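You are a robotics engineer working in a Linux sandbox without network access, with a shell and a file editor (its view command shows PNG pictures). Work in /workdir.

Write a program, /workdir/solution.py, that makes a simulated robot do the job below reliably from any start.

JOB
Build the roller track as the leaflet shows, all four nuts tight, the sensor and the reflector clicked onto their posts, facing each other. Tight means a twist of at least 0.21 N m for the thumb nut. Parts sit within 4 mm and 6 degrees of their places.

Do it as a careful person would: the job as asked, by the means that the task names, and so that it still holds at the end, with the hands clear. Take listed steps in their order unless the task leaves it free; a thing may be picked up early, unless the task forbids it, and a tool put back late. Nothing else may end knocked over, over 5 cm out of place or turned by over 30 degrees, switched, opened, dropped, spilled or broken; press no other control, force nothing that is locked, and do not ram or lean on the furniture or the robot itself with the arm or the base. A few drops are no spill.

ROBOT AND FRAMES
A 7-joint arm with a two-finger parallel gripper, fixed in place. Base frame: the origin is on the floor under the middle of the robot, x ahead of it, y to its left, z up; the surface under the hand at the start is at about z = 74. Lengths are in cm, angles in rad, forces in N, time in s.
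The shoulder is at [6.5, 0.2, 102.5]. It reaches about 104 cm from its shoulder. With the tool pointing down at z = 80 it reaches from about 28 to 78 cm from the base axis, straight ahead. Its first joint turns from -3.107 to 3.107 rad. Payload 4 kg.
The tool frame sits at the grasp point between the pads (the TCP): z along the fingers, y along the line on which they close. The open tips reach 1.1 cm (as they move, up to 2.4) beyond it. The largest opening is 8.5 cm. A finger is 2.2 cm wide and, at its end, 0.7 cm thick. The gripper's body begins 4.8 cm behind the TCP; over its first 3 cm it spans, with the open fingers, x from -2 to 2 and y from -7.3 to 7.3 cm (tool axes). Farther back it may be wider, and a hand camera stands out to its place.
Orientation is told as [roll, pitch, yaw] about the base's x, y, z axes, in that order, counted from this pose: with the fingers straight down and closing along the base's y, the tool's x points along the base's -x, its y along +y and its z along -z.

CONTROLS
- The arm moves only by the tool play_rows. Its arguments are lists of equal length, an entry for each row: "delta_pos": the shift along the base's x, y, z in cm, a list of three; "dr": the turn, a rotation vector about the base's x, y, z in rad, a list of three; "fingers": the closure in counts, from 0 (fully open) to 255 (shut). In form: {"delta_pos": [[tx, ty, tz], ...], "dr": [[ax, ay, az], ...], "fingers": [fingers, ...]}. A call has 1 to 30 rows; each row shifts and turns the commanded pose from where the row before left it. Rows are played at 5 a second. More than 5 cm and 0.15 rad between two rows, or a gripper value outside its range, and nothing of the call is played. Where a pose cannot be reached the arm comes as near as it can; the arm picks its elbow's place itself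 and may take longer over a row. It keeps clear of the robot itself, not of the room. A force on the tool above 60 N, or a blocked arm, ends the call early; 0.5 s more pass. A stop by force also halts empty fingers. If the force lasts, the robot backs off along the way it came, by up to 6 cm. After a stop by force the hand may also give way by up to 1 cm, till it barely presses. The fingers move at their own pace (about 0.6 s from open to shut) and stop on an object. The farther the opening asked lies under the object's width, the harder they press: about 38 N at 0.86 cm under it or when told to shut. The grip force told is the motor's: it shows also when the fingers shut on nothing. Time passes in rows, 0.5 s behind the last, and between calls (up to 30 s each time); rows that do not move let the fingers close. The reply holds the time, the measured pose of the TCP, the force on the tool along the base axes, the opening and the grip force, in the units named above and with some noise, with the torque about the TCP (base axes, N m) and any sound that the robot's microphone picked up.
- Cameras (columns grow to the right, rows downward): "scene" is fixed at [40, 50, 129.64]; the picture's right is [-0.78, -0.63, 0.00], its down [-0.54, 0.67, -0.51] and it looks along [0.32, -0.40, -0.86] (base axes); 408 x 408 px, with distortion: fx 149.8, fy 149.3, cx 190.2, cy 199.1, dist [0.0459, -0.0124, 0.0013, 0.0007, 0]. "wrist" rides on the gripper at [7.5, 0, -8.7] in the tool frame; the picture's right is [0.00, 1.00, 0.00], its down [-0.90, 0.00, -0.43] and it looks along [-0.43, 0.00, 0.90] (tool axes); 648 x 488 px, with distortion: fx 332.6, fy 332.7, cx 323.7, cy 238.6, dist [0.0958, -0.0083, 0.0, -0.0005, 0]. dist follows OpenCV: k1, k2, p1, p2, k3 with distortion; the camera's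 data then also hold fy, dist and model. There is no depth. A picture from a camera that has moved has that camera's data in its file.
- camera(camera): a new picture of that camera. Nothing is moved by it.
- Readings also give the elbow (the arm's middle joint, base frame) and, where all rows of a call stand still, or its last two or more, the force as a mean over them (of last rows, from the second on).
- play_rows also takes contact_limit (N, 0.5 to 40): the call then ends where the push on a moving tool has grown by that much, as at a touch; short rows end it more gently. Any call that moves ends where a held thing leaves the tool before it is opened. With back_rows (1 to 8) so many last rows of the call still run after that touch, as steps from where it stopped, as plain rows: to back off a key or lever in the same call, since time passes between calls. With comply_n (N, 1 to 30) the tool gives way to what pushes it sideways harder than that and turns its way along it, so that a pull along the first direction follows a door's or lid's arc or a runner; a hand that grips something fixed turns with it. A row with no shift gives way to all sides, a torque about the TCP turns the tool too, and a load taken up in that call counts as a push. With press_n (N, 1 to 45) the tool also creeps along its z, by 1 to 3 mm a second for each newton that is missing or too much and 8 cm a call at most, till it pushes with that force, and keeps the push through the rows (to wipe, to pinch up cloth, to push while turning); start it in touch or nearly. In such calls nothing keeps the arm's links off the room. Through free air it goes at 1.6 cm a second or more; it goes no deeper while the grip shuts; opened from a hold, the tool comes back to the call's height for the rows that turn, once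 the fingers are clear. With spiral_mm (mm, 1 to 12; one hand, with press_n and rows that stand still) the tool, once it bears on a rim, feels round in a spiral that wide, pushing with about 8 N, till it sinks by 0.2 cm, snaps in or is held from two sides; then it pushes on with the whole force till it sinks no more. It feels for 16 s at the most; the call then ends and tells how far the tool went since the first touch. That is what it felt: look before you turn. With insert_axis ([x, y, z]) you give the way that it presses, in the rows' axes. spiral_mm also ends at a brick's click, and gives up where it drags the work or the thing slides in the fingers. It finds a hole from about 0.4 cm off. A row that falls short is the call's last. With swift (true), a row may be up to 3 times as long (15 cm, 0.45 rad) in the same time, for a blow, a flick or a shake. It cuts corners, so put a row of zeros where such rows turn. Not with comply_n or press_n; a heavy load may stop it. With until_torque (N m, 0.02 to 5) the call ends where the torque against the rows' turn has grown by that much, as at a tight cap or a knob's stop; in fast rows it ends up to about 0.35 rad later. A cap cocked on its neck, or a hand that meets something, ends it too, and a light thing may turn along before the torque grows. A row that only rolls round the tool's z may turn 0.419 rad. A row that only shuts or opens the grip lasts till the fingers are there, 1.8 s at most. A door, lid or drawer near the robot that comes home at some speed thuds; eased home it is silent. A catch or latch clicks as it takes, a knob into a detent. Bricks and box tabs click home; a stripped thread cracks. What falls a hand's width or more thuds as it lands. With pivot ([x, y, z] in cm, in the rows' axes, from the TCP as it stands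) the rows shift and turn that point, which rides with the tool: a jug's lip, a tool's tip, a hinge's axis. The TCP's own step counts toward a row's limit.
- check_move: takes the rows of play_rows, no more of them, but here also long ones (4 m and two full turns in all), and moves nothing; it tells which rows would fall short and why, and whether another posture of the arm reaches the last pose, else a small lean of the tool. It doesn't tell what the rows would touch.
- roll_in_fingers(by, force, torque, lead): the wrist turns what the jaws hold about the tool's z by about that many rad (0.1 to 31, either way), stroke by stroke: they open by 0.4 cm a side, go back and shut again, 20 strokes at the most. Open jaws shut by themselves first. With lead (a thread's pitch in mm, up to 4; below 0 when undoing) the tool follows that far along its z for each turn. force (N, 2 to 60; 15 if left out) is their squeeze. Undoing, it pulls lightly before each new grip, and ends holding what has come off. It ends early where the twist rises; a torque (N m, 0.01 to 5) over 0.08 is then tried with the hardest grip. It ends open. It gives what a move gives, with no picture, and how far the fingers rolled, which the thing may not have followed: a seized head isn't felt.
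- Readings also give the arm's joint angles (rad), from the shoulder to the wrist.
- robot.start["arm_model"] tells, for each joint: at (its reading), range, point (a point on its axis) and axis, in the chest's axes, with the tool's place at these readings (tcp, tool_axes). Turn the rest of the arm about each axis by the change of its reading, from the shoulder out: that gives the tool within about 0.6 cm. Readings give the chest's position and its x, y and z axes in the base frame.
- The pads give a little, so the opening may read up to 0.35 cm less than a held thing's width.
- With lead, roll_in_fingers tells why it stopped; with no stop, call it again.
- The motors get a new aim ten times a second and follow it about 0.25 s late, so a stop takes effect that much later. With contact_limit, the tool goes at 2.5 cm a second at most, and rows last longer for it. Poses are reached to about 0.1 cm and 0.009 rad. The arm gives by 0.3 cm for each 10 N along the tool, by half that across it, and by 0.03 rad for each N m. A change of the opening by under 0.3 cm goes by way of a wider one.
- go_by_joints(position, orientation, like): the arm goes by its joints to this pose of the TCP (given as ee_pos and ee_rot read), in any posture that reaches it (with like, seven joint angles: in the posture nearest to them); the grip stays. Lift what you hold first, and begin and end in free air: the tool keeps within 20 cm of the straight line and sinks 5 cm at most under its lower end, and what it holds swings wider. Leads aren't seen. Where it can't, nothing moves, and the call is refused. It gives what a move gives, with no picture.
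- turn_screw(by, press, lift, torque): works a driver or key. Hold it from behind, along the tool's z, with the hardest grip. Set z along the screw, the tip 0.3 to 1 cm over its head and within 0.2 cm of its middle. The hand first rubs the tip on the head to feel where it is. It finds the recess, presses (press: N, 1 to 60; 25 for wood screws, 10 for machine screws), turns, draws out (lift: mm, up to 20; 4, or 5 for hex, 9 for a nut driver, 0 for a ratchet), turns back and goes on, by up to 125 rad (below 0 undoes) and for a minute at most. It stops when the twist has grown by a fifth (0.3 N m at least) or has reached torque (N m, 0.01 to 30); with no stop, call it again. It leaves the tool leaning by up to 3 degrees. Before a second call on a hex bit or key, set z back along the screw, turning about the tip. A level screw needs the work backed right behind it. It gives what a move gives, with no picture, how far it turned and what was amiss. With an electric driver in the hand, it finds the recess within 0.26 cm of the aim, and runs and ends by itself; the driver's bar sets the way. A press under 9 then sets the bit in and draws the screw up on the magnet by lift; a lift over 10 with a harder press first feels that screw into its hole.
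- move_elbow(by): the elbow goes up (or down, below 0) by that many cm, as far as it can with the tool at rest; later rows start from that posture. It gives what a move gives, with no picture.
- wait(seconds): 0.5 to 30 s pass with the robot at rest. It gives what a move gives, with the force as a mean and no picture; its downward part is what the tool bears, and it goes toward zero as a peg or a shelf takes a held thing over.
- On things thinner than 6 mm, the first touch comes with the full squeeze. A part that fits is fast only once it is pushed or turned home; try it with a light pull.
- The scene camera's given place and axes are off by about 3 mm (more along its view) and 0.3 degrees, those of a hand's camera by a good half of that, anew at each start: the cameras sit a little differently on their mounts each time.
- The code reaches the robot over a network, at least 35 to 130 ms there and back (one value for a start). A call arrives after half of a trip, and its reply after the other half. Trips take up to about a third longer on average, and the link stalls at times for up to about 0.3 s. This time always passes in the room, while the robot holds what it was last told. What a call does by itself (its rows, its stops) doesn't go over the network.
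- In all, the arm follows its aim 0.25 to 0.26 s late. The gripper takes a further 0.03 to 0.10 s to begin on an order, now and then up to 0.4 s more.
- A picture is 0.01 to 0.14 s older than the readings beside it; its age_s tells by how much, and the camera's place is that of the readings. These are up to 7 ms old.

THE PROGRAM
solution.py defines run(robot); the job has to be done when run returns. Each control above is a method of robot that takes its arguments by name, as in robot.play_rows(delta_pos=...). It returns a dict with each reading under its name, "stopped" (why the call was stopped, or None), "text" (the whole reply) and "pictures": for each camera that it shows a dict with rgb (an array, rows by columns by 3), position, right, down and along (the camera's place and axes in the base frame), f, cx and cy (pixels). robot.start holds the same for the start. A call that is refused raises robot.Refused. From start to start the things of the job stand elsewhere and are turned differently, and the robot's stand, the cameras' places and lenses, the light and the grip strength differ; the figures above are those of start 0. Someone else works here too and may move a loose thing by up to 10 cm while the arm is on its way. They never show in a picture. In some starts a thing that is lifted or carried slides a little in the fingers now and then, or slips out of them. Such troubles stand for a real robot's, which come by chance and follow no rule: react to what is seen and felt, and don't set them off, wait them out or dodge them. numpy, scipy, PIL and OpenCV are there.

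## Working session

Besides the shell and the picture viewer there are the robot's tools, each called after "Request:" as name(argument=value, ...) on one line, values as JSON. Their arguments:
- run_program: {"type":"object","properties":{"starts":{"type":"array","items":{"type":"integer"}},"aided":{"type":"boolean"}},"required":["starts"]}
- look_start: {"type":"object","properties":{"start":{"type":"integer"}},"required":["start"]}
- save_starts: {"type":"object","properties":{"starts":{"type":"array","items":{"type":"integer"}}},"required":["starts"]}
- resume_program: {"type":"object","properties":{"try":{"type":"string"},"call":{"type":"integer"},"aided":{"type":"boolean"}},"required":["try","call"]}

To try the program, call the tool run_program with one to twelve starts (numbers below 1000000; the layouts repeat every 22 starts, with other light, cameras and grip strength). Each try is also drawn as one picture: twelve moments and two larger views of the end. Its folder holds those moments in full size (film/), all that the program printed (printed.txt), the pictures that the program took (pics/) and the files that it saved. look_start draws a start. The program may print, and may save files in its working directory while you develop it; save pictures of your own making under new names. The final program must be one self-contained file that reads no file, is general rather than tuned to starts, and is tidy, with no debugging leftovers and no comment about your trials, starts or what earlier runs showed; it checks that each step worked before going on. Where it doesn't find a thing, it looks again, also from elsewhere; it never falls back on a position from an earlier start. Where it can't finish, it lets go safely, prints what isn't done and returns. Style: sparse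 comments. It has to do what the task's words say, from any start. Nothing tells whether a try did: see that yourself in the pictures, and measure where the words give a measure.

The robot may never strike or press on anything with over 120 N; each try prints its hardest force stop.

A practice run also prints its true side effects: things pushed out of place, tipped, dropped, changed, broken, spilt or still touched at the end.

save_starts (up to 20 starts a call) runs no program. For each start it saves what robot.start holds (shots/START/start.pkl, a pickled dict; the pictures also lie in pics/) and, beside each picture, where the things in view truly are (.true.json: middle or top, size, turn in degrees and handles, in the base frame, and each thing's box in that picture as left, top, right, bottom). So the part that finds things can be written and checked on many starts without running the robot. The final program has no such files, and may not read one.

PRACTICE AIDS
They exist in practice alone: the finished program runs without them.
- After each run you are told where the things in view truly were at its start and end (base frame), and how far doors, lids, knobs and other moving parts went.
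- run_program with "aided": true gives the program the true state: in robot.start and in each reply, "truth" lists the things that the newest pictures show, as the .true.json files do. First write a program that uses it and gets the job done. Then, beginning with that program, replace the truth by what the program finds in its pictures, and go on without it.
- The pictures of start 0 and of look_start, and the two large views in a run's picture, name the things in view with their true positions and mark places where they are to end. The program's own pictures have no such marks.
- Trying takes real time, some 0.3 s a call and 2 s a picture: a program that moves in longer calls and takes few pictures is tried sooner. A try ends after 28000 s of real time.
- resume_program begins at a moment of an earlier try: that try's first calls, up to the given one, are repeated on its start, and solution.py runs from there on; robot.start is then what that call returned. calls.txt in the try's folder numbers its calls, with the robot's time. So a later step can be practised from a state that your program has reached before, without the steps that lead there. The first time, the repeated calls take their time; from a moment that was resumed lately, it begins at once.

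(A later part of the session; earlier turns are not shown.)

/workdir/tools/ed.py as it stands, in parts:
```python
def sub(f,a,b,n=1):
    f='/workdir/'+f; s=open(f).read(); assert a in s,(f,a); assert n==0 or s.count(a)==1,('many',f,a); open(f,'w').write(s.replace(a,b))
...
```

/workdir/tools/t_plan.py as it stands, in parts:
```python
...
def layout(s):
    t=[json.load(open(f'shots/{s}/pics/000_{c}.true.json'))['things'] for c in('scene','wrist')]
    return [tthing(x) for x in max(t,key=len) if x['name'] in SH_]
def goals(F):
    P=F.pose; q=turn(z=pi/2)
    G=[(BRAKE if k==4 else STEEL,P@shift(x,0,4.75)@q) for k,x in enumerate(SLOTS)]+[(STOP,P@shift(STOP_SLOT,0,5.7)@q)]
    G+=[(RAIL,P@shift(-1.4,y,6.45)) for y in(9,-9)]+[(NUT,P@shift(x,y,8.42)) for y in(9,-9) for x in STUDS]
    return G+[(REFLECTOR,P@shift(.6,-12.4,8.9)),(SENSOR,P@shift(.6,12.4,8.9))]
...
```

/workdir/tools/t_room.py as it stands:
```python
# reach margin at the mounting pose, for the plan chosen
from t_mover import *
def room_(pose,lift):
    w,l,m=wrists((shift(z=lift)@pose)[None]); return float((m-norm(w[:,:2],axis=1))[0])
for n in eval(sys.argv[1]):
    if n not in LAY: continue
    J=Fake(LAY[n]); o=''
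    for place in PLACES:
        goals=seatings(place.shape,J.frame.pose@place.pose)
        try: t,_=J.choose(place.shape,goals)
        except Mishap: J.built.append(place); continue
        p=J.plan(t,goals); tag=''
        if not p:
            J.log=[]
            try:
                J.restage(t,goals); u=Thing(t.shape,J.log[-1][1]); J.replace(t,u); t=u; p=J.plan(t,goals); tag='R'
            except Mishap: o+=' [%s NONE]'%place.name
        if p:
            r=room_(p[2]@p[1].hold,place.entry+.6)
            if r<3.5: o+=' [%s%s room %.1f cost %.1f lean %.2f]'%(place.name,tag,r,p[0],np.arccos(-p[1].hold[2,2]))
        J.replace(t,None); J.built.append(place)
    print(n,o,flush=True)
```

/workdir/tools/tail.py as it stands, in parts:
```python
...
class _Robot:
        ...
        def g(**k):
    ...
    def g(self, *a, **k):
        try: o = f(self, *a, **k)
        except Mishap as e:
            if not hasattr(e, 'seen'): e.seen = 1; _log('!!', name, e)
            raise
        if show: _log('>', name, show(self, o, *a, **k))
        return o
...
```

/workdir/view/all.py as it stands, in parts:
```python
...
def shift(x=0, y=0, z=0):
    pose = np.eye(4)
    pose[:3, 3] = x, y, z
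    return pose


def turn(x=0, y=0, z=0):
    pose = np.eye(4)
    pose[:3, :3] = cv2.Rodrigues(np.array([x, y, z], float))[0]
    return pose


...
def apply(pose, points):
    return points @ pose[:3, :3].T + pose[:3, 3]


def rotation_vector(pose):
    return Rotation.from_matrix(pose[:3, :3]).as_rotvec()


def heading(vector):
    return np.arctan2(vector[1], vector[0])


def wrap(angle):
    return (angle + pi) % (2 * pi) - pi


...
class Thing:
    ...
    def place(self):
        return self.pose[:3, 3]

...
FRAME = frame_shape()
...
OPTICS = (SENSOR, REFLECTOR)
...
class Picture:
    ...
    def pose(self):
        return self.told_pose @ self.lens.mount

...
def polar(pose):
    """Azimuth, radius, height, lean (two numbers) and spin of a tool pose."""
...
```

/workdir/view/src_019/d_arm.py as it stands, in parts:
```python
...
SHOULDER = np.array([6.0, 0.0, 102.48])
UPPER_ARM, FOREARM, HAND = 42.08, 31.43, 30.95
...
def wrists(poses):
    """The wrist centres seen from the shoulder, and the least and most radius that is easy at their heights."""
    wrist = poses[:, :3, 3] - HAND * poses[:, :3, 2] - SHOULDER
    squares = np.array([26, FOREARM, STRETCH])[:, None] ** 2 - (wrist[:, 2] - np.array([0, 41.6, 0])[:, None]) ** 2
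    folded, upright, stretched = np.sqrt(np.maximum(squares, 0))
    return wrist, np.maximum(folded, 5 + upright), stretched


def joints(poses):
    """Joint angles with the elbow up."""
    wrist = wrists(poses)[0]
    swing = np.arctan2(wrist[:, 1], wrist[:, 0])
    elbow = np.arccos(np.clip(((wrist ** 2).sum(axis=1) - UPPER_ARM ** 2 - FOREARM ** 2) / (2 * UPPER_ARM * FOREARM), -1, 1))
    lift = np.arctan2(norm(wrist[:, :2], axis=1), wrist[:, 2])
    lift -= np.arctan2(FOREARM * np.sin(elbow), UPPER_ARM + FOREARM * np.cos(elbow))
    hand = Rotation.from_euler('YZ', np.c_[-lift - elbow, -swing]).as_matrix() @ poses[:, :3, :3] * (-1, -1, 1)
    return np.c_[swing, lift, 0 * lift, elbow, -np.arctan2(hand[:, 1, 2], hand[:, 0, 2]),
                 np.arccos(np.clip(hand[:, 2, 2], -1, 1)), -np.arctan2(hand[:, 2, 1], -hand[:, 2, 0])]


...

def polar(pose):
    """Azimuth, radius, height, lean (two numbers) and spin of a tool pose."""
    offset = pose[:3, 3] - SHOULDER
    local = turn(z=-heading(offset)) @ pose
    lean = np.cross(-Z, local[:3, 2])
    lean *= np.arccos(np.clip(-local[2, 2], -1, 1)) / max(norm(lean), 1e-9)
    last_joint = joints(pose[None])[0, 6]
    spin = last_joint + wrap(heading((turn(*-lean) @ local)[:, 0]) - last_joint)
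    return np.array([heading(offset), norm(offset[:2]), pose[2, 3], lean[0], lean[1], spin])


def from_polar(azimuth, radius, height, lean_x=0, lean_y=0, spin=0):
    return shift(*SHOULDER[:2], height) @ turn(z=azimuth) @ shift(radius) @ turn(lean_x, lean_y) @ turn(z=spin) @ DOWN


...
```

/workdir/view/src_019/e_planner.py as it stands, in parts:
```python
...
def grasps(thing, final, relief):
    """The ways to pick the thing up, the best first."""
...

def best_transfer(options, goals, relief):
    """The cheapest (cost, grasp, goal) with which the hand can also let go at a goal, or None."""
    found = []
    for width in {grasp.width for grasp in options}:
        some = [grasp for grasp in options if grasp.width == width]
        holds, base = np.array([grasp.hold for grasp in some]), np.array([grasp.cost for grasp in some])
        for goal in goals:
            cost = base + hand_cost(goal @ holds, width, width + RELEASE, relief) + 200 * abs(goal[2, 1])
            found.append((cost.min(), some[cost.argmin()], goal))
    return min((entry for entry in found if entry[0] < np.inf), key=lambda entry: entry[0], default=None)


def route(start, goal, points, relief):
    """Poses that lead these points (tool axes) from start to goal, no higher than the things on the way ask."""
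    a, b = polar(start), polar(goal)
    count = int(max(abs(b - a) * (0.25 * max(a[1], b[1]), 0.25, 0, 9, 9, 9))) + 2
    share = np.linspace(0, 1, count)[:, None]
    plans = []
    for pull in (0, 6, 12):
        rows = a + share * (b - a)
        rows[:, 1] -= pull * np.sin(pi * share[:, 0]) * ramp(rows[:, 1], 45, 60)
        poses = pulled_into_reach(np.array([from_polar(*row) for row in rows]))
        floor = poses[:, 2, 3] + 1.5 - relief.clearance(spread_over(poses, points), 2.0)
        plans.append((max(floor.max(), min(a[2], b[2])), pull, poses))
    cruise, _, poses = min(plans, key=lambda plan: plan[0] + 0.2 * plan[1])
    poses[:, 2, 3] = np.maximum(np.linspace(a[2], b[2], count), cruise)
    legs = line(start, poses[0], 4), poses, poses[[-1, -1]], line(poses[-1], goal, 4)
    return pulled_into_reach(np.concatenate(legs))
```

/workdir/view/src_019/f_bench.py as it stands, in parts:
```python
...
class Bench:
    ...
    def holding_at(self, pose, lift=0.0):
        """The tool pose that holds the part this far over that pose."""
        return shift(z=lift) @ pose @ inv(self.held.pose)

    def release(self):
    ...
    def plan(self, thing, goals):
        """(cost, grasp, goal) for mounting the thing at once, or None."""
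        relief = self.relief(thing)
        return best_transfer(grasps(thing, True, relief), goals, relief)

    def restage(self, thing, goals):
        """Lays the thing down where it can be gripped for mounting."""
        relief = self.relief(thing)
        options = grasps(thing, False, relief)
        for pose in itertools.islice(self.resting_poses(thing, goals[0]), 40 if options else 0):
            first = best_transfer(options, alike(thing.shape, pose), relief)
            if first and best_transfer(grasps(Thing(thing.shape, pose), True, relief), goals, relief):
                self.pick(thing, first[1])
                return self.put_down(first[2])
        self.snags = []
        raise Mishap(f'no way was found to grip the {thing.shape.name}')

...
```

```bash
cd /workdir && for d in runs/019_start* runs/017_start*; do echo "$d: $(awk '/out of reach/{n++} /> mount ====/{if(n) printf "%s%s:%d ", $5,$6,n; n=0}' $d/log.txt)"; done; awk '/======== end stop/{f=1} /======== nut 2/{f=0} f' runs/019_start13/log.txt | cut -c1-230 | grep -v "^.*pic [0-9]*$" | head -120
```

```text
runs/019_start11: 
runs/019_start13: 
runs/019_start18: 
runs/019_start20: 
runs/019_start45: 
runs/019_start47: 
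runs/019_start49: reflector:1 
runs/019_start50: 
runs/019_start52: 
runs/019_start53: 
runs/019_start63: 
runs/019_start65: sensor:22 
runs/017_start0: 
runs/017_start10: 
runs/017_start11: 
runs/017_start12: 
runs/017_start13: 
runs/017_start14: 
runs/017_start15: rail2:1 
runs/017_start16: 
runs/017_start17: roller1:1 
runs/017_start2: roller1:1 
runs/017_start4: 
runs/017_start7: reflector:1 
  422.7 > mount ======== end stop
  427.4    .217 play_rows [4.28, 39.45, 0.54, 16]  [73.5, 26.82, 95.71] F [0.4, -0.5, -0.2] Mz 0.02 w 8.52 j3/7 0.171 -0.33  
  427.4 > inspect guide rail q0.97 [73.65, 26.82, 75.1] yaw 2 err [-0.05, 0.02, -0.0] yaw -178.0 tilt 0
  430.6    .219 play_rows [2.33, 0.07, -16.11, 9]  [75.77, 26.89, 79.7] F [0.2, 0.0, -0.1] Mz 0.01 w 3.95 j3/7 0.159 -0.319  
  430.6   fit pick guide rail pic [47] q 0.88 [73.65, 26.76, 75.1] moved [0.0, -0.06, 0.0] [0.0, 0.0, -0.001] err [-0.05, -0.04, -0.0] yaw -178.0 tilt 0
  433.0    .221 play_rows [0.07, -0.06, -2.22, 8] {'contact_limit': 4.0} [75.88, 26.87, 77.25] F [-0.9, -0.4, 0.1] Mz -0.01 w 3.95 j3/7 0.157 -0.319  
  433.7    .222 play_rows [-0.04, -0.04, 0.23, 1]  [75.79, 26.98, 77.58] F [-0.6, 0.8, 0.0] Mz 0.01 w 3.95 j3/7 0.157 -0.328  
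  434.6    .223 play_rows [0.05, -0.15, -0.1, 1]  [75.87, 26.75, 77.57] F [-0.2, -0.5, -0.2] Mz 0.02 w 3.95 j3/7 0.157 -0.316  
  435.6    .224 play_rows [0.0, 0.0, 0.0, 1]  [75.89, 26.77, 77.43] F [0.4, 0.6, -0.7] Mz 0.03 w 2.42 j3/7 0.157 -0.316  
  436.8    .225 play_rows [0.0, 0.0, 3.0, 3]  [75.82, 26.73, 80.48] F [-0.2, 0.9, -1.2] Mz 0.03 w 2.42 j3/7 0.157 -0.318  
  436.8 > pick cost 2.1 opening 3.9 hold [-2.56, 0.0, 1.97] [74.83, 77.48, -0.05, -0.14, -0.33]
  442.1    .226 play_rows [2.34, -21.55, 7.65, 23]  [78.29, 5.16, 87.79] F [-0.7, -0.5, -0.8] Mz 0.0 w 2.42 j3/7 -0.08 1.515  
  442.1   fit gauge guide rail pic [48] q 0.81 [78.28, 3.01, 85.5] moved [0.17, -0.03, 0.03] [0.0, 0.002, -0.005] err [-0.02, 0.01, 0.0] yaw -92.0 tilt 2
  442.1   fit align frame pic [48] q 0.23 [69.66, 1.68, 74.0] moved [0.13, -0.02, 0.0] [0.0, 0.0, -0.0] err [-0.04, -0.12, 0.0] yaw -92.0 tilt 0
  443.1    .228 play_rows [0.35, -0.28, -0.88, 1]  [78.6, 4.8, 87.03] F [0.2, -0.4, -0.7] Mz 0.02 w 2.42 j3/7 -0.082 1.527  
  443.9    .229 play_rows [0.04, 0.08, -0.12, 1]  [78.69, 5.02, 86.84] F [0.0, 0.0, -2.1] Mz -0.04 w 2.42 j3/7 -0.08 1.531  
  444.6    .230 play_rows [-0.03, -0.08, 0.04, 1]  [78.71, 4.98, 86.99] F [-0.2, -0.1, -2.5] Mz -0.02 w 2.42 j3/7 -0.08 1.525  
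  445.4    .231 play_rows [-0.04, -0.05, -0.04, 1]  [78.64, 4.85, 86.9] F [-1.0, 0.8, -1.3] Mz 0.0 w 2.42 j3/7 -0.082 1.527  
  447.3    .232 play_rows [-0.0, 0.03, -4.84, 25] {'contact_limit': 4} [78.62, 4.8, 86.33] F [-0.4, 0.4, 0.1] Mz -0.03 w 2.42 j3/7 -0.084 1.531 stopped in row 7: TOUCH 
  453.0    .233 play_rows [0.0, 0.0, 0.0, 1] {'press_n': 9, 'spiral_mm': 3, 'insert_axis': [0, 0, -1]} [78.8, 4.99, 82.86] F [1.1, -0.1, 0.5] Mz 0.0 w 2.42 j3/7 -0.084 1.538 stopped in row 1: it sank and bears again, or is held fr
  453.0 > lay_in True gap 0.11 
  454.0    .234 play_rows [0.0, 0.0, 0.0, 1]  [78.79, 4.98, 82.85] F [-0.1, -0.3, -0.5] Mz 0.01 w 3.23 j3/7 -0.084 1.538  
  455.5    .235 play_rows [-0.4, -0.0, 4.0, 5]  [78.34, 5.05, 86.82] F [0.3, -0.2, -0.4] Mz 0.01 w 3.23 j3/7 -0.086 1.527  
  458.0    .236 play_rows [-2.04, -1.17, 7.91, 7]  [76.35, 3.8, 94.78] F [0.2, 0.1, -0.5] Mz 0.01 w 8.51 j3/7 -0.091 1.525  
  458.0   fit check_frame frame pic [49] q 0.41 [69.68, 1.78, 74.0] moved [0.03, -0.0, 0.0] [0.0, 0.0, -0.0] err [-0.02, -0.02, 0.0] yaw -92.0 tilt 0
  458.0   fit check_frame frame pic [49] q 0.41 [69.68, 1.78, 74.0] moved [0.04, -0.0, 0.0] [0.0, 0.0, -0.001] err [-0.02, -0.02, 0.0] yaw -92.0 tilt 0
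  458.0   fit seen_at guide rail pic [49] q 0.91 [78.77, 2.82, 80.44] moved [0.12, 0.05, -0.01] [-0.0, -0.002, 0.002] err [-0.03, 0.02, -0.06] yaw -92.0 tilt 0
  458.0 > mount ======== rail 1
  464.9    .238 play_rows [-27.02, 18.49, -1.75, 27]  [49.41, 22.14, 92.94] F [0.1, 0.4, 1.0] Mz 0.0 w 8.51 j3/7 -0.145 1.826  
  464.9 > inspect guide rail q0.85 [63.34, 21.96, 75.1] yaw -1 err [-0.16, -0.04, 0.0] yaw -1.0 tilt 0
  468.2    .240 play_rows [8.57, -0.07, -13.17, 9]  [58.03, 22.27, 79.85] F [1.4, -0.6, 0.0] Mz -0.04 w 3.24 j3/7 0.154 1.597  
  468.2   fit pick guide rail pic [51] q 0.78 [63.32, 22.03, 75.1] moved [-0.02, 0.07, -0.0] [0.0, 0.0, 0.0] err [-0.18, 0.03, -0.0] yaw -1.0 tilt 0
  469.2    .242 play_rows [-0.07, -0.13, -0.08, 1]  [57.92, 22.15, 79.82] F [0.8, -0.5, 0.6] Mz 0.0 w 3.24 j3/7 0.182 1.58  
  471.8    .243 play_rows [0.04, -0.01, -2.84, 10] {'contact_limit': 4.0} [57.86, 22.03, 77.0] F [0.7, -0.2, 0.3] Mz -0.02 w 3.24 j3/7 0.309 1.506  
  472.5    .244 play_rows [0.1, 0.11, -0.02, 1]  [58.02, 22.18, 76.88] F [-0.2, 0.4, 0.1] Mz -0.01 w 3.24 j3/7 0.302 1.508  
  473.5    .245 play_rows [0.0, 0.0, 0.0, 1]  [58.02, 22.17, 76.88] F [-0.6, 0.0, 0.5] Mz -0.13 w 2.39 j3/7 0.3 1.508  
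  474.7    .246 play_rows [0.0, 0.0, 3.0, 3]  [57.88, 22.16, 79.97] F [0.3, 0.3, -1.3] Mz 0.01 w 2.39 j3/7 0.141 1.592  
  474.7 > pick cost 5.0 opening 3.3 hold [-3.8, -0.0, 4.11] [56.47, 76.98, -0.2, -0.46, 2.72]
  479.4    .247 play_rows [3.01, -13.38, 7.61, 20]  [60.97, 8.67, 87.67] F [0.4, 0.7, -1.1] Mz 0.0 w 2.39 j3/7 0.157 1.045  
  479.4   fit gauge guide rail pic [52] q 0.63 [60.78, 3.24, 85.89] moved [0.12, 0.03, -0.01] [-0.0, -0.005, -0.004] err [-0.02, 0.04, -0.01] yaw -92.0 tilt 0
  479.4   fit align frame pic [52] q 0.38 [69.72, 1.84, 74.0] moved [-0.03, 0.03, 0.0] [0.0, 0.0, 0.0] err [0.02, 0.04, 0.0] yaw -92.0 tilt 0
  480.5    .249 play_rows [-0.1, 0.24, -1.25, 1]  [60.87, 8.9, 86.28] F [-0.4, -0.2, -1.0] Mz -0.02 w 2.39 j3/7 0.152 1.038  
  481.3    .250 play_rows [0.0, 0.01, 0.14, 1]  [60.8, 9.02, 86.39] F [0.6, 0.4, -2.4] Mz 0.0 w 2.39 j3/7 0.15 1.037  
  482.2    .251 play_rows [0.04, -0.06, 0.02, 1]  [60.84, 8.92, 86.47] F [0.2, -1.3, -1.4] Mz -0.04 w 2.39 j3/7 0.15 1.037  
  483.0    .252 play_rows [0.02, -0.0, -0.03, 1]  [60.9, 9.03, 86.43] F [0.0, 0.3, -2.4] Mz 0.0 w 2.39 j3/7 0.15 1.033  
  483.7    .253 play_rows [-0.01, -0.06, -0.01, 1]  [60.89, 9.03, 86.44] F [1.2, 0.2, -1.1] Mz 0.0 w 2.39 j3/7 0.15 1.033  
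  484.5    .254 play_rows [-0.01, -0.05, -0.01, 1]  [60.79, 8.93, 86.47] F [-0.5, -0.2, -1.5] Mz 0.0 w 2.39 j3/7 0.15 1.033  
  485.2    .255 play_rows [0.03, -0.01, -0.02, 1]  [60.82, 8.94, 86.43] F [-0.4, -0.7, -2.0] Mz -0.01 w 2.39 j3/7 0.148 1.042  
  486.0    .256 play_rows [0.02, -0.01, -0.0, 1]  [60.9, 8.9, 86.55] F [0.3, -0.8, -1.1] Mz -0.03 w 2.39 j3/7 0.148 1.042  
  491.2    .257 play_rows [-0.03, 0.01, -4.98, 25] {'contact_limit': 4} [60.92, 8.83, 82.3] F [-0.4, 0.1, -0.4] Mz -0.11 w 2.39 j3/7 0.148 1.004 stopped in row 23: TOUCH 
  491.2 > lay_in True gap 0.05 
  492.1    .258 play_rows [0.0, 0.0, 0.0, 1]  [60.94, 8.79, 82.33] F [0.3, -0.2, 0.0] Mz -0.02 w 3.25 j3/7 0.148 1.002  
  493.7    .259 play_rows [0.0, 0.0, 4.0, 5]  [60.85, 8.88, 86.34] F [-0.3, -0.2, -0.5] Mz -0.05 w 3.25 j3/7 0.143 1.031  
  496.4    .260 play_rows [0.08, 3.79, 7.04, 7]  [60.83, 12.73, 93.24] F [0.0, -1.3, -0.1] Mz -0.04 w 8.5 j3/7 0.131 1.056  
  496.4   fit check_frame frame pic [53] q 0.25 [69.65, 1.8, 74.0] moved [0.01, -0.03, 0.0] [0.0, 0.0, 0.0] err [-0.05, -0.0, 0.0] yaw -92.0 tilt 0
  496.4   fit check_frame frame pic [53] q 0.25 [69.63, 1.78, 74.0] moved [0.04, -0.05, 0.0] [0.0, 0.0, 0.003] err [-0.07, -0.02, 0.0] yaw -92.0 tilt 0
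  496.4   fit seen_at guide rail pic [53] q 0.89 [60.7, 3.46, 80.49] moved [0.02, -0.03, 0.04] [0.0, -0.001, 0.001] err [-0.1, 0.16, -0.01] yaw -91.0 tilt 0
  496.4 > mount ======== rail 2
  502.6    .262 play_rows [-12.3, -5.07, -4.84, 17]  [48.84, 7.6, 88.52] F [-1.0, 1.4, -1.1] Mz -0.04 w 8.5 j3/7 0.229 0.25  
  502.6 > inspect thumb nut q0.68 [49.85, 7.99, 74.87] yaw 0 err [-0.05, -0.01, -0.03] yaw 130.0 tilt 0
  506.0    .264 play_rows [0.84, 0.35, -9.48, 8]  [49.48, 7.81, 78.95] F [-0.3, 0.0, 0.3] Mz 0.01 w 4.28 j3/7 0.176 0.335  
  506.0   fit pick thumb nut pic [55] q 0.65 [49.84, 7.96, 74.87] moved [-0.01, -0.03, 0.0] [0.0, 0.0, 0.0] err [-0.06, -0.04, -0.03] yaw 130.0 tilt 0
  506.9    .266 play_rows [0.19, 0.1, 0.09, 1]  [49.7, 8.01, 79.15] F [0.3, -0.4, 0.5] Mz 0.0 w 4.28 j3/7 0.18 0.33  
  509.1    .267 play_rows [-0.03, -0.1, -2.36, 8] {'contact_limit': 4.0} [49.72, 7.92, 76.75] F [0.6, 0.3, 0.5] Mz 0.03 w 4.28 j3/7 0.155 0.342  
  510.2    .268 play_rows [0.0, 0.0, 0.0, 1]  [49.72, 7.93, 76.77] F [-0.3, 0.4, -0.2] Mz 0.01 w 2.76 j3/7 0.155 0.342  
  511.4    .269 play_rows [0.0, 0.0, 3.0, 3]  [49.73, 8.0, 79.71] F [0.3, -0.1, -0.9] Mz -0.01 w 2.76 j3/7 0.185 0.319  
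  511.4 > pick cost 0.6 opening 4.3 hold [-0.07, -0.0, 1.9] [44.4, 76.79, 0.01, -0.1, 0.08]
  515.2    .270 play_rows [29.17, 4.91, 7.76, 14]  [79.01, 12.67, 87.73] F [0.5, 1.2, 0.0] Mz -0.04 w 2.76 j3/7 0.255 0.099  
  515.2   fit gauge thumb nut pic [56] q 0.66 [79.08, 12.66, 85.73] moved [0.06, -0.04, -0.06] [0.0, 0.016, 0.0] err [-0.12, -0.04, -0.07] yaw 128.0 tilt 0
  515.2   fit align frame pic [56] q 0.42 [69.69, 1.78, 74.0] moved [0.03, 0.01, 0.0] [0.0, 0.0, 0.0] err [-0.01, -0.02, 0.0] yaw -92.0 tilt 0
  516.4    .272 play_rows [-0.21, 0.26, -1.43, 1]  [78.84, 13.09, 86.42] F [-0.3, 0.2, 0.3] Mz -0.01 w 2.76 j3/7 0.253 0.117  
  517.1    .273 play_rows [-0.04, -0.16, -0.12, 1]  [78.74, 12.92, 86.19] F [-0.4, -0.4, 0.0] Mz 0.0 w 2.76 j3/7 0.253 0.122  
  517.9    .274 play_rows [0.04, 0.0, 0.07, 1]  [78.72, 12.91, 86.16] F [1.4, -0.7, 0.0] Mz -0.01 w 2.76 j3/7 0.253 0.12  
  518.7    .275 play_rows [0.04, 0.01, 0.07, 1]  [78.71, 12.91, 86.14] F [-0.7, -0.5, -0.8] Mz 0.04 w 2.76 j3/7 0.253 0.12  
  519.4    .276 play_rows [0.05, 0.01, 0.08, 1]  [78.74, 12.96, 86.24] F [-0.3, -0.5, 0.3] Mz 0.0 w 2.76 j3/7 0.253 0.119  
  520.2    .277 play_rows [0.02, -0.01, 0.02, 1]  [78.73, 12.94, 86.2] F [0.8, 0.3, -0.3] Mz -0.01 w 2.76 j3/7 0.253 0.12  
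  521.0    .278 play_rows [0.03, -0.01, 0.04, 1]  [78.83, 13.01, 86.2] F [0.0, 0.7, -0.5] Mz 0.01 w 2.76 j3/7 0.251 0.12  
  521.8    .279 play_rows [-0.01, -0.03, 0.04, 1]  [78.9, 12.95, 86.39] F [0.5, -0.2, 0.3] Mz 0.02 w 2.76 j3/7 0.25 0.122  
  523.8    .280 play_rows [-0.1, -0.02, -1.64, 9] {'contact_limit': 3} [78.78, 12.93, 85.64] F [-0.3, 0.2, 0.2] Mz 0.0 w 2.76 j3/7 0.251 0.12 stopped in row 7: TOUCH 
  541.7    .281 play_rows [0.0, 0.0, 0.0, 1] {'press_n': 6, 'spiral_mm': 3, 'insert_axis': [0, 0, -1]} [78.91, 12.88, 84.93] F [-2.1, 2.7, 7.7] Mz 0.05 w 2.76 j3/7 0.234 0.124  {'the tool went since the first touch': [-0.01, -0.01
  541.7 > start_nut True gap 0.58 
  543.1    .282 play_rows [0.0, 0.0, 0.0, 1]  [78.9, 12.88, 84.93] F [0.6, 0.2, -0.4] Mz 0.02 w 3.63 j3/7 0.234 0.124  
  545.5    .283 play_rows [0.0, 0.0, 0.0, 8]  [78.92, 12.59, 84.15] F [-0.4, 0.9, 0.7] Mz 0.02 w 3.63 j3/7 0.086 1.157  
  546.3    .284 play_rows [-0.14, 0.29, 0.78, 1]  [78.82, 12.85, 84.88] F [-0.2, 0.0, 0.2] Mz 0.0 w 3.63 j3/7 0.086 1.152  
  618.1    .285 roll_in_f  {'by': 15, 'force': 15, 'torque': 0.3045, 'lead': 1.0} [79.23, 13.0, 84.38] F [-0.4, -0.4, -0.5] Mz -0.01 w 4.29 j3/7 0.25 -1.58  {'fingers rolled': 14.661, 'strokes': 7}
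  622.6    .286 play_rows [0.0, 0.0, 0.0, 20]  [79.22, 12.93, 84.38] F [0.2, 0.3, 0.5] Mz 0.04 w 3.57 j3/7 -0.091 1.115  
  623.4    .287 play_rows [-0.44, -0.05, 0.32, 1]  [78.8, 12.82, 84.66] F [1.0, 0.4, 0.2] Mz -0.01 w 3.57 j3/7 -0.093 1.115  
  691.3    .288 roll_in_f  {'by': 15, 'force': 15, 'torque': 0.3045, 'lead': 1.0} [79.23, 12.95, 84.27] F [-0.5, 0.1, -0.2] Mz 0.01 w 4.32 j3/7 0.209 -1.758  {'fingers rolled': 11.694, 'strokes': 8}
  696.3    .289 play_rows [0.0, 0.0, 0.0, 22]  [79.19, 12.9, 84.24] F [0.2, -0.1, -0.6] Mz -0.08 w 3.55 j3/7 -0.131 1.121  
  697.0    .290 play_rows [-0.39, -0.02, 0.27, 1]  [78.76, 12.85, 84.58] F [-0.3, 0.3, -0.1] Mz -0.01 w 3.55 j3/7 -0.133 1.114  
  751.2    .291 roll_in_f  {'by': 15, 'force': 15, 'torque': 0.3045, 'lead': 1.0} [79.09, 12.87, 84.79] F [0.9, 0.2, -0.8] Mz 0.0 w 4.27 j3/7 0.047 -0.461 the twist at the wrist rose to the torque asked for {'fingers rolled': 7.85
  754.2    .292 play_rows [0.0, 0.0, 0.0, 12]  [79.04, 12.91, 84.8] F [-0.4, 0.1, 0.2] Mz 0.01 w 3.59 j3/7 -0.148 1.159  
  754.9    .293 play_rows [-0.25, -0.03, -0.41, 1]  [78.84, 12.87, 84.46] F [1.4, -0.4, 1.5] Mz 0.0 w 3.59 j3/7 -0.148 1.152  
  766.2    .294 roll_in_f  {'by': 15, 'force': 15, 'torque': 0.3045, 'lead': 1.0} [78.96, 12.9, 84.48] F [-0.2, 0.7, -0.2] Mz -0.03 w 4.34 j3/7 -0.14 1.08 the twist at the wrist rose to the torque asked for {'fingers rolled': 0.01
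  767.5    .295 play_rows [0.0, 0.0, 0.0, 1]  [79.01, 12.94, 84.4] F [0.1, -0.7, -0.1] Mz 0.01 w 3.66 j3/7 -0.148 1.197  
  768.2    .296 play_rows [-0.17, -0.05, -0.01, 1]  [78.72, 12.8, 84.44] F [0.2, 0.2, -0.2] Mz 0.0 w 3.66 j3/7 -0.15 1.196  
  769.0    .297 play_rows [0.12, 0.09, -0.05, 1]  [78.9, 13.0, 84.39] F [0.5, 0.8, -0.6] Mz 0.0 w 3.66 j3/7 -0.148 1.196  
  769.8    .298 play_rows [-0.04, -0.07, 0.0, 1]  [78.85, 12.86, 84.35] F [0.3, 0.9, 0.0] Mz -0.03 w 3.66 j3/7 -0.15 1.197  
  780.6    .299 roll_in_f  {'by': 15, 'force': 15, 'torque': 0.3045, 'lead': 1.0} [79.03, 12.85, 84.46] F [0.0, 0.0, 0.0] Mz 0.01 w 4.25 j3/7 -0.15 1.185 the twist at the wrist rose to the torque asked for {'fingers rolled': 0.017
  783.2    .300 play_rows [0.0, 0.0, 0.0, 9]  [79.07, 12.86, 84.48] F [0.0, -0.3, -0.2] Mz 0.03 w 3.64 j3/7 -0.065 0.01  
  784.0    .301 play_rows [0.0, 0.0, 0.0, 1]  [79.06, 12.85, 84.45] F [0.2, 0.0, 0.5] Mz 0.0 w 3.64 j3/7 -0.065 0.012  
  785.5    .302 play_rows [-1.1, -0.19, 4.0, 5]  [77.85, 12.66, 88.48] F [0.4, -0.2, -0.1] Mz -0.02 w 3.64 j3/7 -0.066 0.009  
  788.0    .303 play_rows [-2.23, -0.5, 7.98, 7]  [75.87, 12.07, 96.34] F [-0.8, 0.3, -0.2] Mz 0.0 w 8.53 j3/7 -0.066 0.012  
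  788.0   fit check_frame frame pic [57] q 0.51 [69.67, 1.81, 74.0] moved [0.0, -0.01, 0.0] [0.0, 0.0, 0.0] err [-0.03, 0.01, 0.0] yaw -92.0 tilt 0
  788.0   fit check_frame frame pic [57] q 0.51 [69.67, 1.81, 74.0] moved [0.0, -0.01, 0.0] [0.0, 0.0, 0.001] err [-0.03, 0.01, 0.0] yaw -92.0 tilt 0
  788.0   fit seen_at thumb nut pic [57] q 0.84 [79.12, 12.92, 82.4] moved [0.02, 0.11, -0.02] [-0.0, -0.0, -0.0] err [-0.08, 0.02, -0.1] yaw 93.0 tilt 0
  788.0 > mount ======== nut 1
  793.7    .305 play_rows [-22.45, 30.41, -7.94, 15]  [53.33, 42.42, 88.57] F [-0.2, 0.4, -0.5] Mz 0.05 w 8.53 j3/7 -0.173 -0.019  
  793.7 > inspect thumb nut q0.70 [54.36, 43.37, 74.87] yaw 0 err [-0.04, -0.03, -0.03] yaw 37.0 tilt 0
  797.0    .307 play_rows [0.91, 0.83, -9.53, 7]  [54.21, 43.17, 78.77] F [0.2, -0.2, -0.5] Mz -0.02 w 4.26 j3/7 -0.148 -0.042  
  797.0   fit pick thumb nut pic [59] q 0.66 [54.37, 43.34, 74.87] moved [0.01, -0.03, 0.0] [0.0, 0.0, 0.0] err [-0.03, -0.06, -0.03] yaw 37.0 tilt 0
  798.2    .309 play_rows [0.03, 0.05, 0.27, 1]  [54.15, 43.29, 79.08] F [-0.1, -0.7, 0.1] Mz 0.0 w 4.26 j3/7 -0.157 -0.03  
  800.3    .310 play_rows [0.09, -0.07, -2.29, 8] {'contact_limit': 4.0} [54.23, 43.33, 77.04] F [0.1, -0.9, -0.8] Mz 0.03 w 4.26 j3/7 -0.152 -0.033  
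  801.1    .311 play_rows [0.01, -0.11, -0.25, 1]  [54.24, 43.25, 76.89] F [0.6, 0.5, 0.6] Mz -0.01 w 4.26 j3/7 -0.145 -0.044  
  802.2    .312 play_rows [0.0, 0.0, 0.0, 1]  [54.21, 43.22, 76.84] F [0.2, -1.0, -0.1] Mz 0.01 w 2.74 j3/7 -0.147 -0.044  
  803.4    .313 play_rows [0.0, 0.0, 3.0, 3]  [54.24, 43.27, 79.7] F [0.4, 0.4, -0.4] Mz 0.02 w 2.74 j3/7 -0.152 -0.038  
  803.4 > pick cost 0.6 opening 4.3 hold [0.0, -0.0, 1.98] [64.79, 76.79, 0.01, -0.1, 0.05]
  808.5    .314 play_rows [23.99, -50.32, 7.84, 22]  [78.21, -7.13, 87.65] F [0.3, -0.2, -1.0] Mz 0.01 w 2.74 j3/7 -0.016 0.077  
  808.5   fit gauge thumb nut pic [60] q 0.59 [78.3, -7.16, 85.6] moved [0.06, -0.02, -0.09] [0.001, 0.012, -0.0] err [-0.2, -0.06, -0.1] yaw -9.0 tilt 0
  808.5   fit align frame pic [60] q 0.42 [69.66, 1.81, 74.0] moved [0.0, -0.02, 0.0] [0.0, 0.0, -0.001] err [-0.04, 0.01, 0.0] yaw -92.0 tilt 0
```

```bash
cd /workdir && cat > /tmp/l.py <<'EOF'
import sys; sys.path.insert(0,'/workdir/tools')
from t_plan import *
for n in range(22):
    T=layout(n); F=[t for t in T if t.shape is FRAME][0]
    az,r=polar(F.pose)[:2]; yaw=heading(F.pose[:,0])
    G=goals(F); rr=[polar(g)[1] for _,g in G]; rb=[norm(g[:2,3]) for _,g in G]
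    print(n,'centre',F.place[:2].round(1),'r %.0f az %.0f yaw %.0f rel %.0f'%(r,np.degrees(az),np.degrees(yaw),np.degrees(wrap(yaw-az))),'rollers %.0f..%.0f stop %.0f rails %.0f %.0f nuts %.0f..%.0f optics %.0f %.0f'%(min(rr[:6]),max(rr[:6]),rr[6],rr[7],rr[8],min(rr[9:13]),max(rr[9:13]),rr[13],rr[14]),'loose r %.0f..%.0f'%(min(polar(t.pose)[1] for t in T),max(polar(t.pose)[1] for t in T)),'az %.0f..%.0f'%(np.degrees(min(polar(t.pose)[0] for t in T)),np.degrees(max(polar(t.pose)[0] for t in T))))
EOF
python /tmp/l.py
```

```text
0 centre [51.1  6.2] r 46 az 8 yaw -87 rel -95 rollers 45..49 stop 47 rails 55 37 nuts 37..56 optics 33 58 loose r 25..75 az -35..56
1 centre [55.5 17.1] r 52 az 19 yaw -91 rel -110 rollers 50..59 stop 49 rails 61 45 nuts 41..65 optics 41 64 loose r 31..91 az -21..58
2 centre [57.6  0.9] r 52 az 1 yaw -93 rel -94 rollers 52..54 stop 53 rails 61 43 nuts 43..62 optics 39 64 loose r 28..78 az -41..59
3 centre [64.   5.7] r 58 az 6 yaw 85 rel 79 rollers 57..61 stop 63 rails 49 67 nuts 48..69 optics 71 46 loose r 39..85 az -28..48
4 centre [66.4 -1. ] r 60 az -1 yaw 93 rel 94 rollers 60..63 stop 61 rails 52 69 nuts 51..71 optics 73 48 loose r 43..83 az -42..53
5 centre [67.8  1.9] r 62 az 2 yaw -91 rel -93 rollers 62..64 stop 63 rails 71 53 nuts 53..72 optics 49 74 loose r 40..78 az -28..50
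6 centre [53.7 -8.2] r 48 az -10 yaw -91 rel -81 rollers 48..51 stop 53 rails 57 39 nuts 39..59 optics 36 61 loose r 28..80 az -52..46
7 centre [53.7 11.8] r 49 az 14 yaw -96 rel -110 rollers 47..55 stop 46 rails 58 41 nuts 38..62 optics 37 61 loose r 30..80 az -29..60
8 centre [58.5 20. ] r 56 az 21 yaw -90 rel -111 rollers 53..62 stop 53 rails 65 48 nuts 45..69 optics 45 68 loose r 35..87 az -35..61
9 centre [50.3  3.5] r 44 az 5 yaw -89 rel -94 rollers 44..47 stop 46 rails 54 36 nuts 36..55 optics 32 57 loose r 29..73 az -41..54
10 centre [ 30.5 -49.6] r 55 az -64 yaw -132 rel -68 rollers 52..60 stop 62 rails 63 46 nuts 43..67 optics 44 67 loose r 33..82 az -101..5
11 centre [61.3  1.4] r 55 az 1 yaw -84 rel -85 rollers 55..57 stop 58 rails 64 46 nuts 47..65 optics 43 68 loose r 34..75 az -49..55
12 centre [52.7 -1.5] r 47 az -2 yaw 99 rel 101 rollers 46..51 stop 46 rails 38 56 nuts 37..58 optics 59 34 loose r 28..75 az -49..47
13 centre [69.7  1.8] r 64 az 2 yaw -92 rel -94 rollers 64..66 stop 64 rails 73 55 nuts 55..74 optics 51 76 loose r 45..88 az -35..44
14 centre [60.2  6.4] r 55 az 7 yaw -97 rel -104 rollers 53..59 stop 53 rails 64 46 nuts 44..67 optics 42 67 loose r 35..84 az -41..51
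15 centre [55.   9.7] r 50 az 11 yaw -81 rel -92 rollers 50..52 stop 51 rails 59 41 nuts 41..60 optics 38 62 loose r 26..76 az -46..63
16 centre [56.6 -3.8] r 51 az -4 yaw -93 rel -89 rollers 51..52 stop 53 rails 60 42 nuts 43..61 optics 38 63 loose r 30..74 az -49..54
17 centre [52.8 14.8] r 49 az 18 yaw -83 rel -101 rollers 48..53 stop 49 rails 58 41 nuts 39..61 optics 37 61 loose r 25..77 az -29..60
18 centre [54.6  5. ] r 49 az 6 yaw -90 rel -96 rollers 49..52 stop 50 rails 58 40 nuts 40..60 optics 36 61 loose r 28..78 az -45..62
19 centre [55.1 -3. ] r 49 az -3 yaw -88 rel -85 rollers 49..51 stop 53 rails 58 40 nuts 41..59 optics 37 62 loose r 31..82 az -47..46
20 centre [53.5 10. ] r 49 az 12 yaw -90 rel -102 rollers 48..53 stop 48 rails 58 40 nuts 39..60 optics 36 61 loose r 29..84 az -35..63
21 centre [60.5 22.1] r 59 az 22 yaw -90 rel -112 rollers 56..65 stop 55 rails 68 51 nuts 47..72 optics 47 70 loose r 36..87 az -15..62
```

```bash
cd /workdir/tools && cat ed.py && python - <<'EOF'
from ed import *
sub('d_arm.py','''def joints(poses):''','''def spare_reach(poses):
    wrist, _, most = wrists(poses)
    return most - norm(wrist[:, :2], axis=1)


def joints(poses):''')
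sub('d_arm.py','''def polar(pose):''','''def leaned_into_reach(pose, pivot):
    """The tool pose, leaned about the pivot as far as the arm is too short for it."""
    axis = np.cross(pivot - SHOULDER, Z)
    lean = max(-spare_reach(pose[None])[0], 0) / HAND
    return shift(*pivot) @ turn(*lean * axis / norm(axis)) @ shift(*-pivot) @ pose


def polar(pose):''')
sub('e_planner.py','def best_transfer(options, goals, relief):','def best_transfer(options, goals, relief, reserve=0):')
sub('e_planner.py','''            found.append((cost.min()''','''            cost[spare_reach(goal @ holds) < reserve] = np.inf
            found.append((cost.min()''')
sub('e_planner.py','''def route(start''','''def best_mounting(thing, goals, relief):
    """The same for mounting a thing. What is clicked on may tip in the fingers, which takes some reach to right."""
    return best_transfer(grasps(thing, True, relief), goals, relief, 2.2 if thing.shape in OPTICS else 0)


def route(start''')
sub('f_bench.py','''        """(cost, grasp, goal) for mounting the thing at once, or None."""
        relief = self.relief(thing)
        return best_transfer(grasps(thing, True, relief), goals, relief)
''','''        return best_mounting(thing, goals, self.relief(thing))
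''')
sub('f_bench.py','best_transfer(grasps(Thing(thing.shape, pose), True, relief), goals, relief)','best_mounting(Thing(thing.shape, pose), goals, relief)')
sub('f_bench.py','''        return shift(z=lift) @ pose @ inv(self.held.pose)
''','''        pose = shift(z=lift) @ pose
        return leaned_into_reach(pose @ inv(self.held.pose), pose[:3, 3])
''')
EOF
cd /workdir && python tools/mk.py && cd tools && cat layouts.py | head -30; python - <<'EOF'
from runlib import *
p=from_polar(.4,73,86,0.02,0.05,.3); piv=apply(p,np.array([0,0,2.]))
q=leaned_into_reach(p,piv); print(spare_reach(p[None]),spare_reach(q[None]),apply(q,np.array([0,0,2.]))-piv,rotation_vector(q@inv(p)))
EOF
(OMP_NUM_THREADS=1 python t_room.py "[3,4,5,7]" > /tmp/r1 & OMP_NUM_THREADS=1 python t_room.py "[8,11,13,21]" > /tmp/r2; wait; cat /tmp/r1 /tmp/r2 | sort -n)
```

```text
def sub(f,a,b,n=1):
    f='/workdir/'+f; s=open(f).read(); assert a in s,(f,a); assert n==0 or s.count(a)==1,('many',f,a); open(f,'w').write(s.replace(a,b))
def cut(f,a,b,new):
    "replace from a up to (not including) b"
    f='/workdir/'+f; s=open(f).read(); i=s.index(a); j=s.index(b,i+1) if b else len(s); open(f,'w').write(s[:i]+new+s[j:])
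1459 lines
# builds view/layouts.pkl: per layout, the things known after the first survey, the rack and the bench outline
from runlib import *
out={}
for d in sorted(glob.glob('/workdir/runs/01[457]_start*')):
    if not os.path.exists(d+'/pics.pkl'): continue
    s=int(d.split('start')[-1])%22; P=stream(d+'/pics.pkl')
    k=[n for n,r in enumerate(P) if len(r['known'])>12]
    if not k or not P[0]['truth']: continue
    known=P[k[0]]['known']; T={}
    for r in P[:k[0]+3]:
        for t in r['truth']: T[(t['name'],tuple(np.round(t['centre'][:2])))]=t
    t0=max([json.load(open(f'/workdir/shots/{s}/pics/000_{c}.true.json'))['things'] for c in('scene','wrist')],key=len)
    things=[tthing(t) for t in t0 if t['name'] in SH_ and t['name']!='track frame']
    rest=[t for t in T.values() if t['name']=='roller rest']
    L=[(a,b) for a,b in known if a in('frame','leaflet stand')]+[(t.shape.name,t.pose) for t in things]
    if rest: L.append(('roller rack',shift(*rest[0]['centre'][:2],74)@turn(z=np.radians(rest[0]['yaw']))))
    R=Run(os.path.basename(d)); pics=R.pics(list(range(k[0]-8,k[0]))); tb=Tabletop(74.); kn=R.things([x for x in L if x[0]!='roller rack'])
    tb.trace(pics,[t for t in kn if t.shape in(FRAME,STAND)]); tb.note_bare(pics,kn)
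    if not rest: L+=[('roller rack',t.pose) for t in detect_rack(pics,kn,tb)]
    out[s]=dict(things=L,sides=tb.sides,bare=tb.bare); print(s,len(L),len(tb.bare),flush=True)
pickle.dump(out,open('/workdir/view/layouts.pkl','wb'))
3  [nut 4R room 2.3 cost 0.0 lean 0.00] [reflectorR room 1.5 cost 0.2 lean 0.03]
4  [rail 2 room 1.7 cost 1.7 lean 0.10] [nut 3 room 2.2 cost 0.2 lean 0.06] [nut 4R room 1.8 cost 0.0 lean 0.00] [reflector room 1.6 cost 0.5 lean 0.10]
5  [rail 1 room -0.5 cost 3.6 lean 0.10] [nut 1 room 2.4 cost 0.4 lean 0.10] [nut 2 room 2.3 cost 0.2 lean 0.06] [sensor room 1.9 cost 0.9 lean 0.15]
7  [sensor room 1.4 cost 2.6 lean 0.30]
8  [nut 1 room 2.2 cost 0.0 lean 0.00] [sensor room 3.4 cost 0.1 lean 0.00]
11  [sensor room 3.4 cost 0.0 lean 0.00]
13  [rail 1 room -0.3 cost 10.0 lean 0.15] [nut 1 room 0.4 cost 1.0 lean 0.10] [nut 2 room 1.8 cost 0.4 lean 0.10] [sensor room 2.3 cost 1.0 lean 0.22]
21  [nut 1 room 1.4 cost 0.3 lean 0.06] [sensor room 0.0 cost 2.5 lean 0.03]Traceback (most recent call last):
  File "<stdin>", line 2, in <module>
  File "/workdir/tools/ed.py", line 2, in sub
    f='/workdir/'+f; s=open(f).read(); assert a in s,(f,a); assert n==0 or s.count(a)==1,('many',f,a); open(f,'w').write(s.replace(a,b))
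                       ~~~~^^^
FileNotFoundError: [Errno 2] No such file or directory: '/workdir/d_arm.py'
Traceback (most recent call last):
  File "<stdin>", line 3, in <module>
NameError: name 'leaned_into_reach' is not defined. Did you mean: 'pulled_into_reach'?
```

```bash
cd /workdir/tools && python - <<'EOF'
from ed import *
sub('src/d_arm.py','''def joints(poses):''','''def spare_reach(poses):
    wrist, _, most = wrists(poses)
    return most - norm(wrist[:, :2], axis=1)


def joints(poses):''')
sub('src/d_arm.py','''def polar(pose):''','''def leaned_into_reach(pose, pivot):
    """The tool pose, leaned about the pivot as far as the arm is too short for it."""
    axis = np.cross(pivot - SHOULDER, Z)
    lean = max(-spare_reach(pose[None])[0], 0) / HAND
    return shift(*pivot) @ turn(*lean * axis / norm(axis)) @ shift(*-pivot) @ pose


def polar(pose):''')
sub('src/e_planner.py','def best_transfer(options, goals, relief):','def best_transfer(options, goals, relief, reserve=0):')
sub('src/e_planner.py','''            found.append((cost.min()''','''            cost[spare_reach(goal @ holds) < reserve] = np.inf
            found.append((cost.min()''')
sub('src/e_planner.py','''def route(start''','''def best_mounting(thing, goals, relief):
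    """The same for mounting a thing. What is clicked on may tip in the fingers, which takes some reach to right."""
    return best_transfer(grasps(thing, True, relief), goals, relief, 2.2 if thing.shape in OPTICS else 0)


def route(start''')
sub('src/f_bench.py','''        """(cost, grasp, goal) for mounting the thing at once, or None."""
        relief = self.relief(thing)
        return best_transfer(grasps(thing, True, relief), goals, relief)
''','''        return best_mounting(thing, goals, self.relief(thing))
''')
sub('src/f_bench.py','best_transfer(grasps(Thing(thing.shape, pose), True, relief), goals, relief)','best_mounting(Thing(thing.shape, pose), goals, relief)')
sub('src/f_bench.py','''        return shift(z=lift) @ pose @ inv(self.held.pose)
''','''        pose = shift(z=lift) @ pose
        return leaned_into_reach(pose @ inv(self.held.pose), pose[:3, 3])
''')
EOF
cd /workdir && python tools/mk.py && cd tools && python - <<'EOF'
from runlib import *
p=from_polar(.4,73,86,0.02,0.05,.3); piv=apply(p,np.array([0,0,2.]))
q=leaned_into_reach(p,piv); print(spare_reach(p[None]),spare_reach(q[None]),apply(q,np.array([0,0,2.]))-piv,rotation_vector(q@inv(p)))
EOF
(OMP_NUM_THREADS=1 python t_room.py "[3,4,5,7]" > /tmp/r1 & OMP_NUM_THREADS=1 python t_room.py "[8,11,13,21]" > /tmp/r2; wait; cat /tmp/r1 /tmp/r2 | sort -n)
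```

```text
1476 lines
[-3.19278147] [0.20507482] [0. 0. 0.] [ 4.02242416e-02 -9.49939953e-02 -5.84336621e-17]
3  [nut 4R room 2.3 cost 0.0 lean 0.00] [reflectorR room 2.5 cost 0.3 lean 0.06]
4  [rail 2 room 1.7 cost 1.7 lean 0.10] [nut 3 room 2.2 cost 0.2 lean 0.06] [nut 4R room 1.8 cost 0.0 lean 0.00] [reflector room 3.2 cost 0.6 lean 0.15]
5  [rail 1 room -0.5 cost 3.6 lean 0.10] [nut 1 room 2.4 cost 0.4 lean 0.10] [nut 2 room 2.3 cost 0.2 lean 0.06] [sensor room 1.9 cost 0.9 lean 0.15]
7 
8  [nut 1 room 2.2 cost 0.0 lean 0.00] [sensor room 3.4 cost 0.1 lean 0.00]
11  [sensor room 3.4 cost 0.0 lean 0.00]
13  [rail 1 room -0.3 cost 10.0 lean 0.15] [nut 1 room 0.4 cost 1.0 lean 0.10] [nut 2 room 1.8 cost 0.4 lean 0.10] [sensor room 2.3 cost 1.0 lean 0.22]
21  [nut 1 room 1.4 cost 0.3 lean 0.06] [sensorR room 1.9 cost 0.2 lean 0.03]
```

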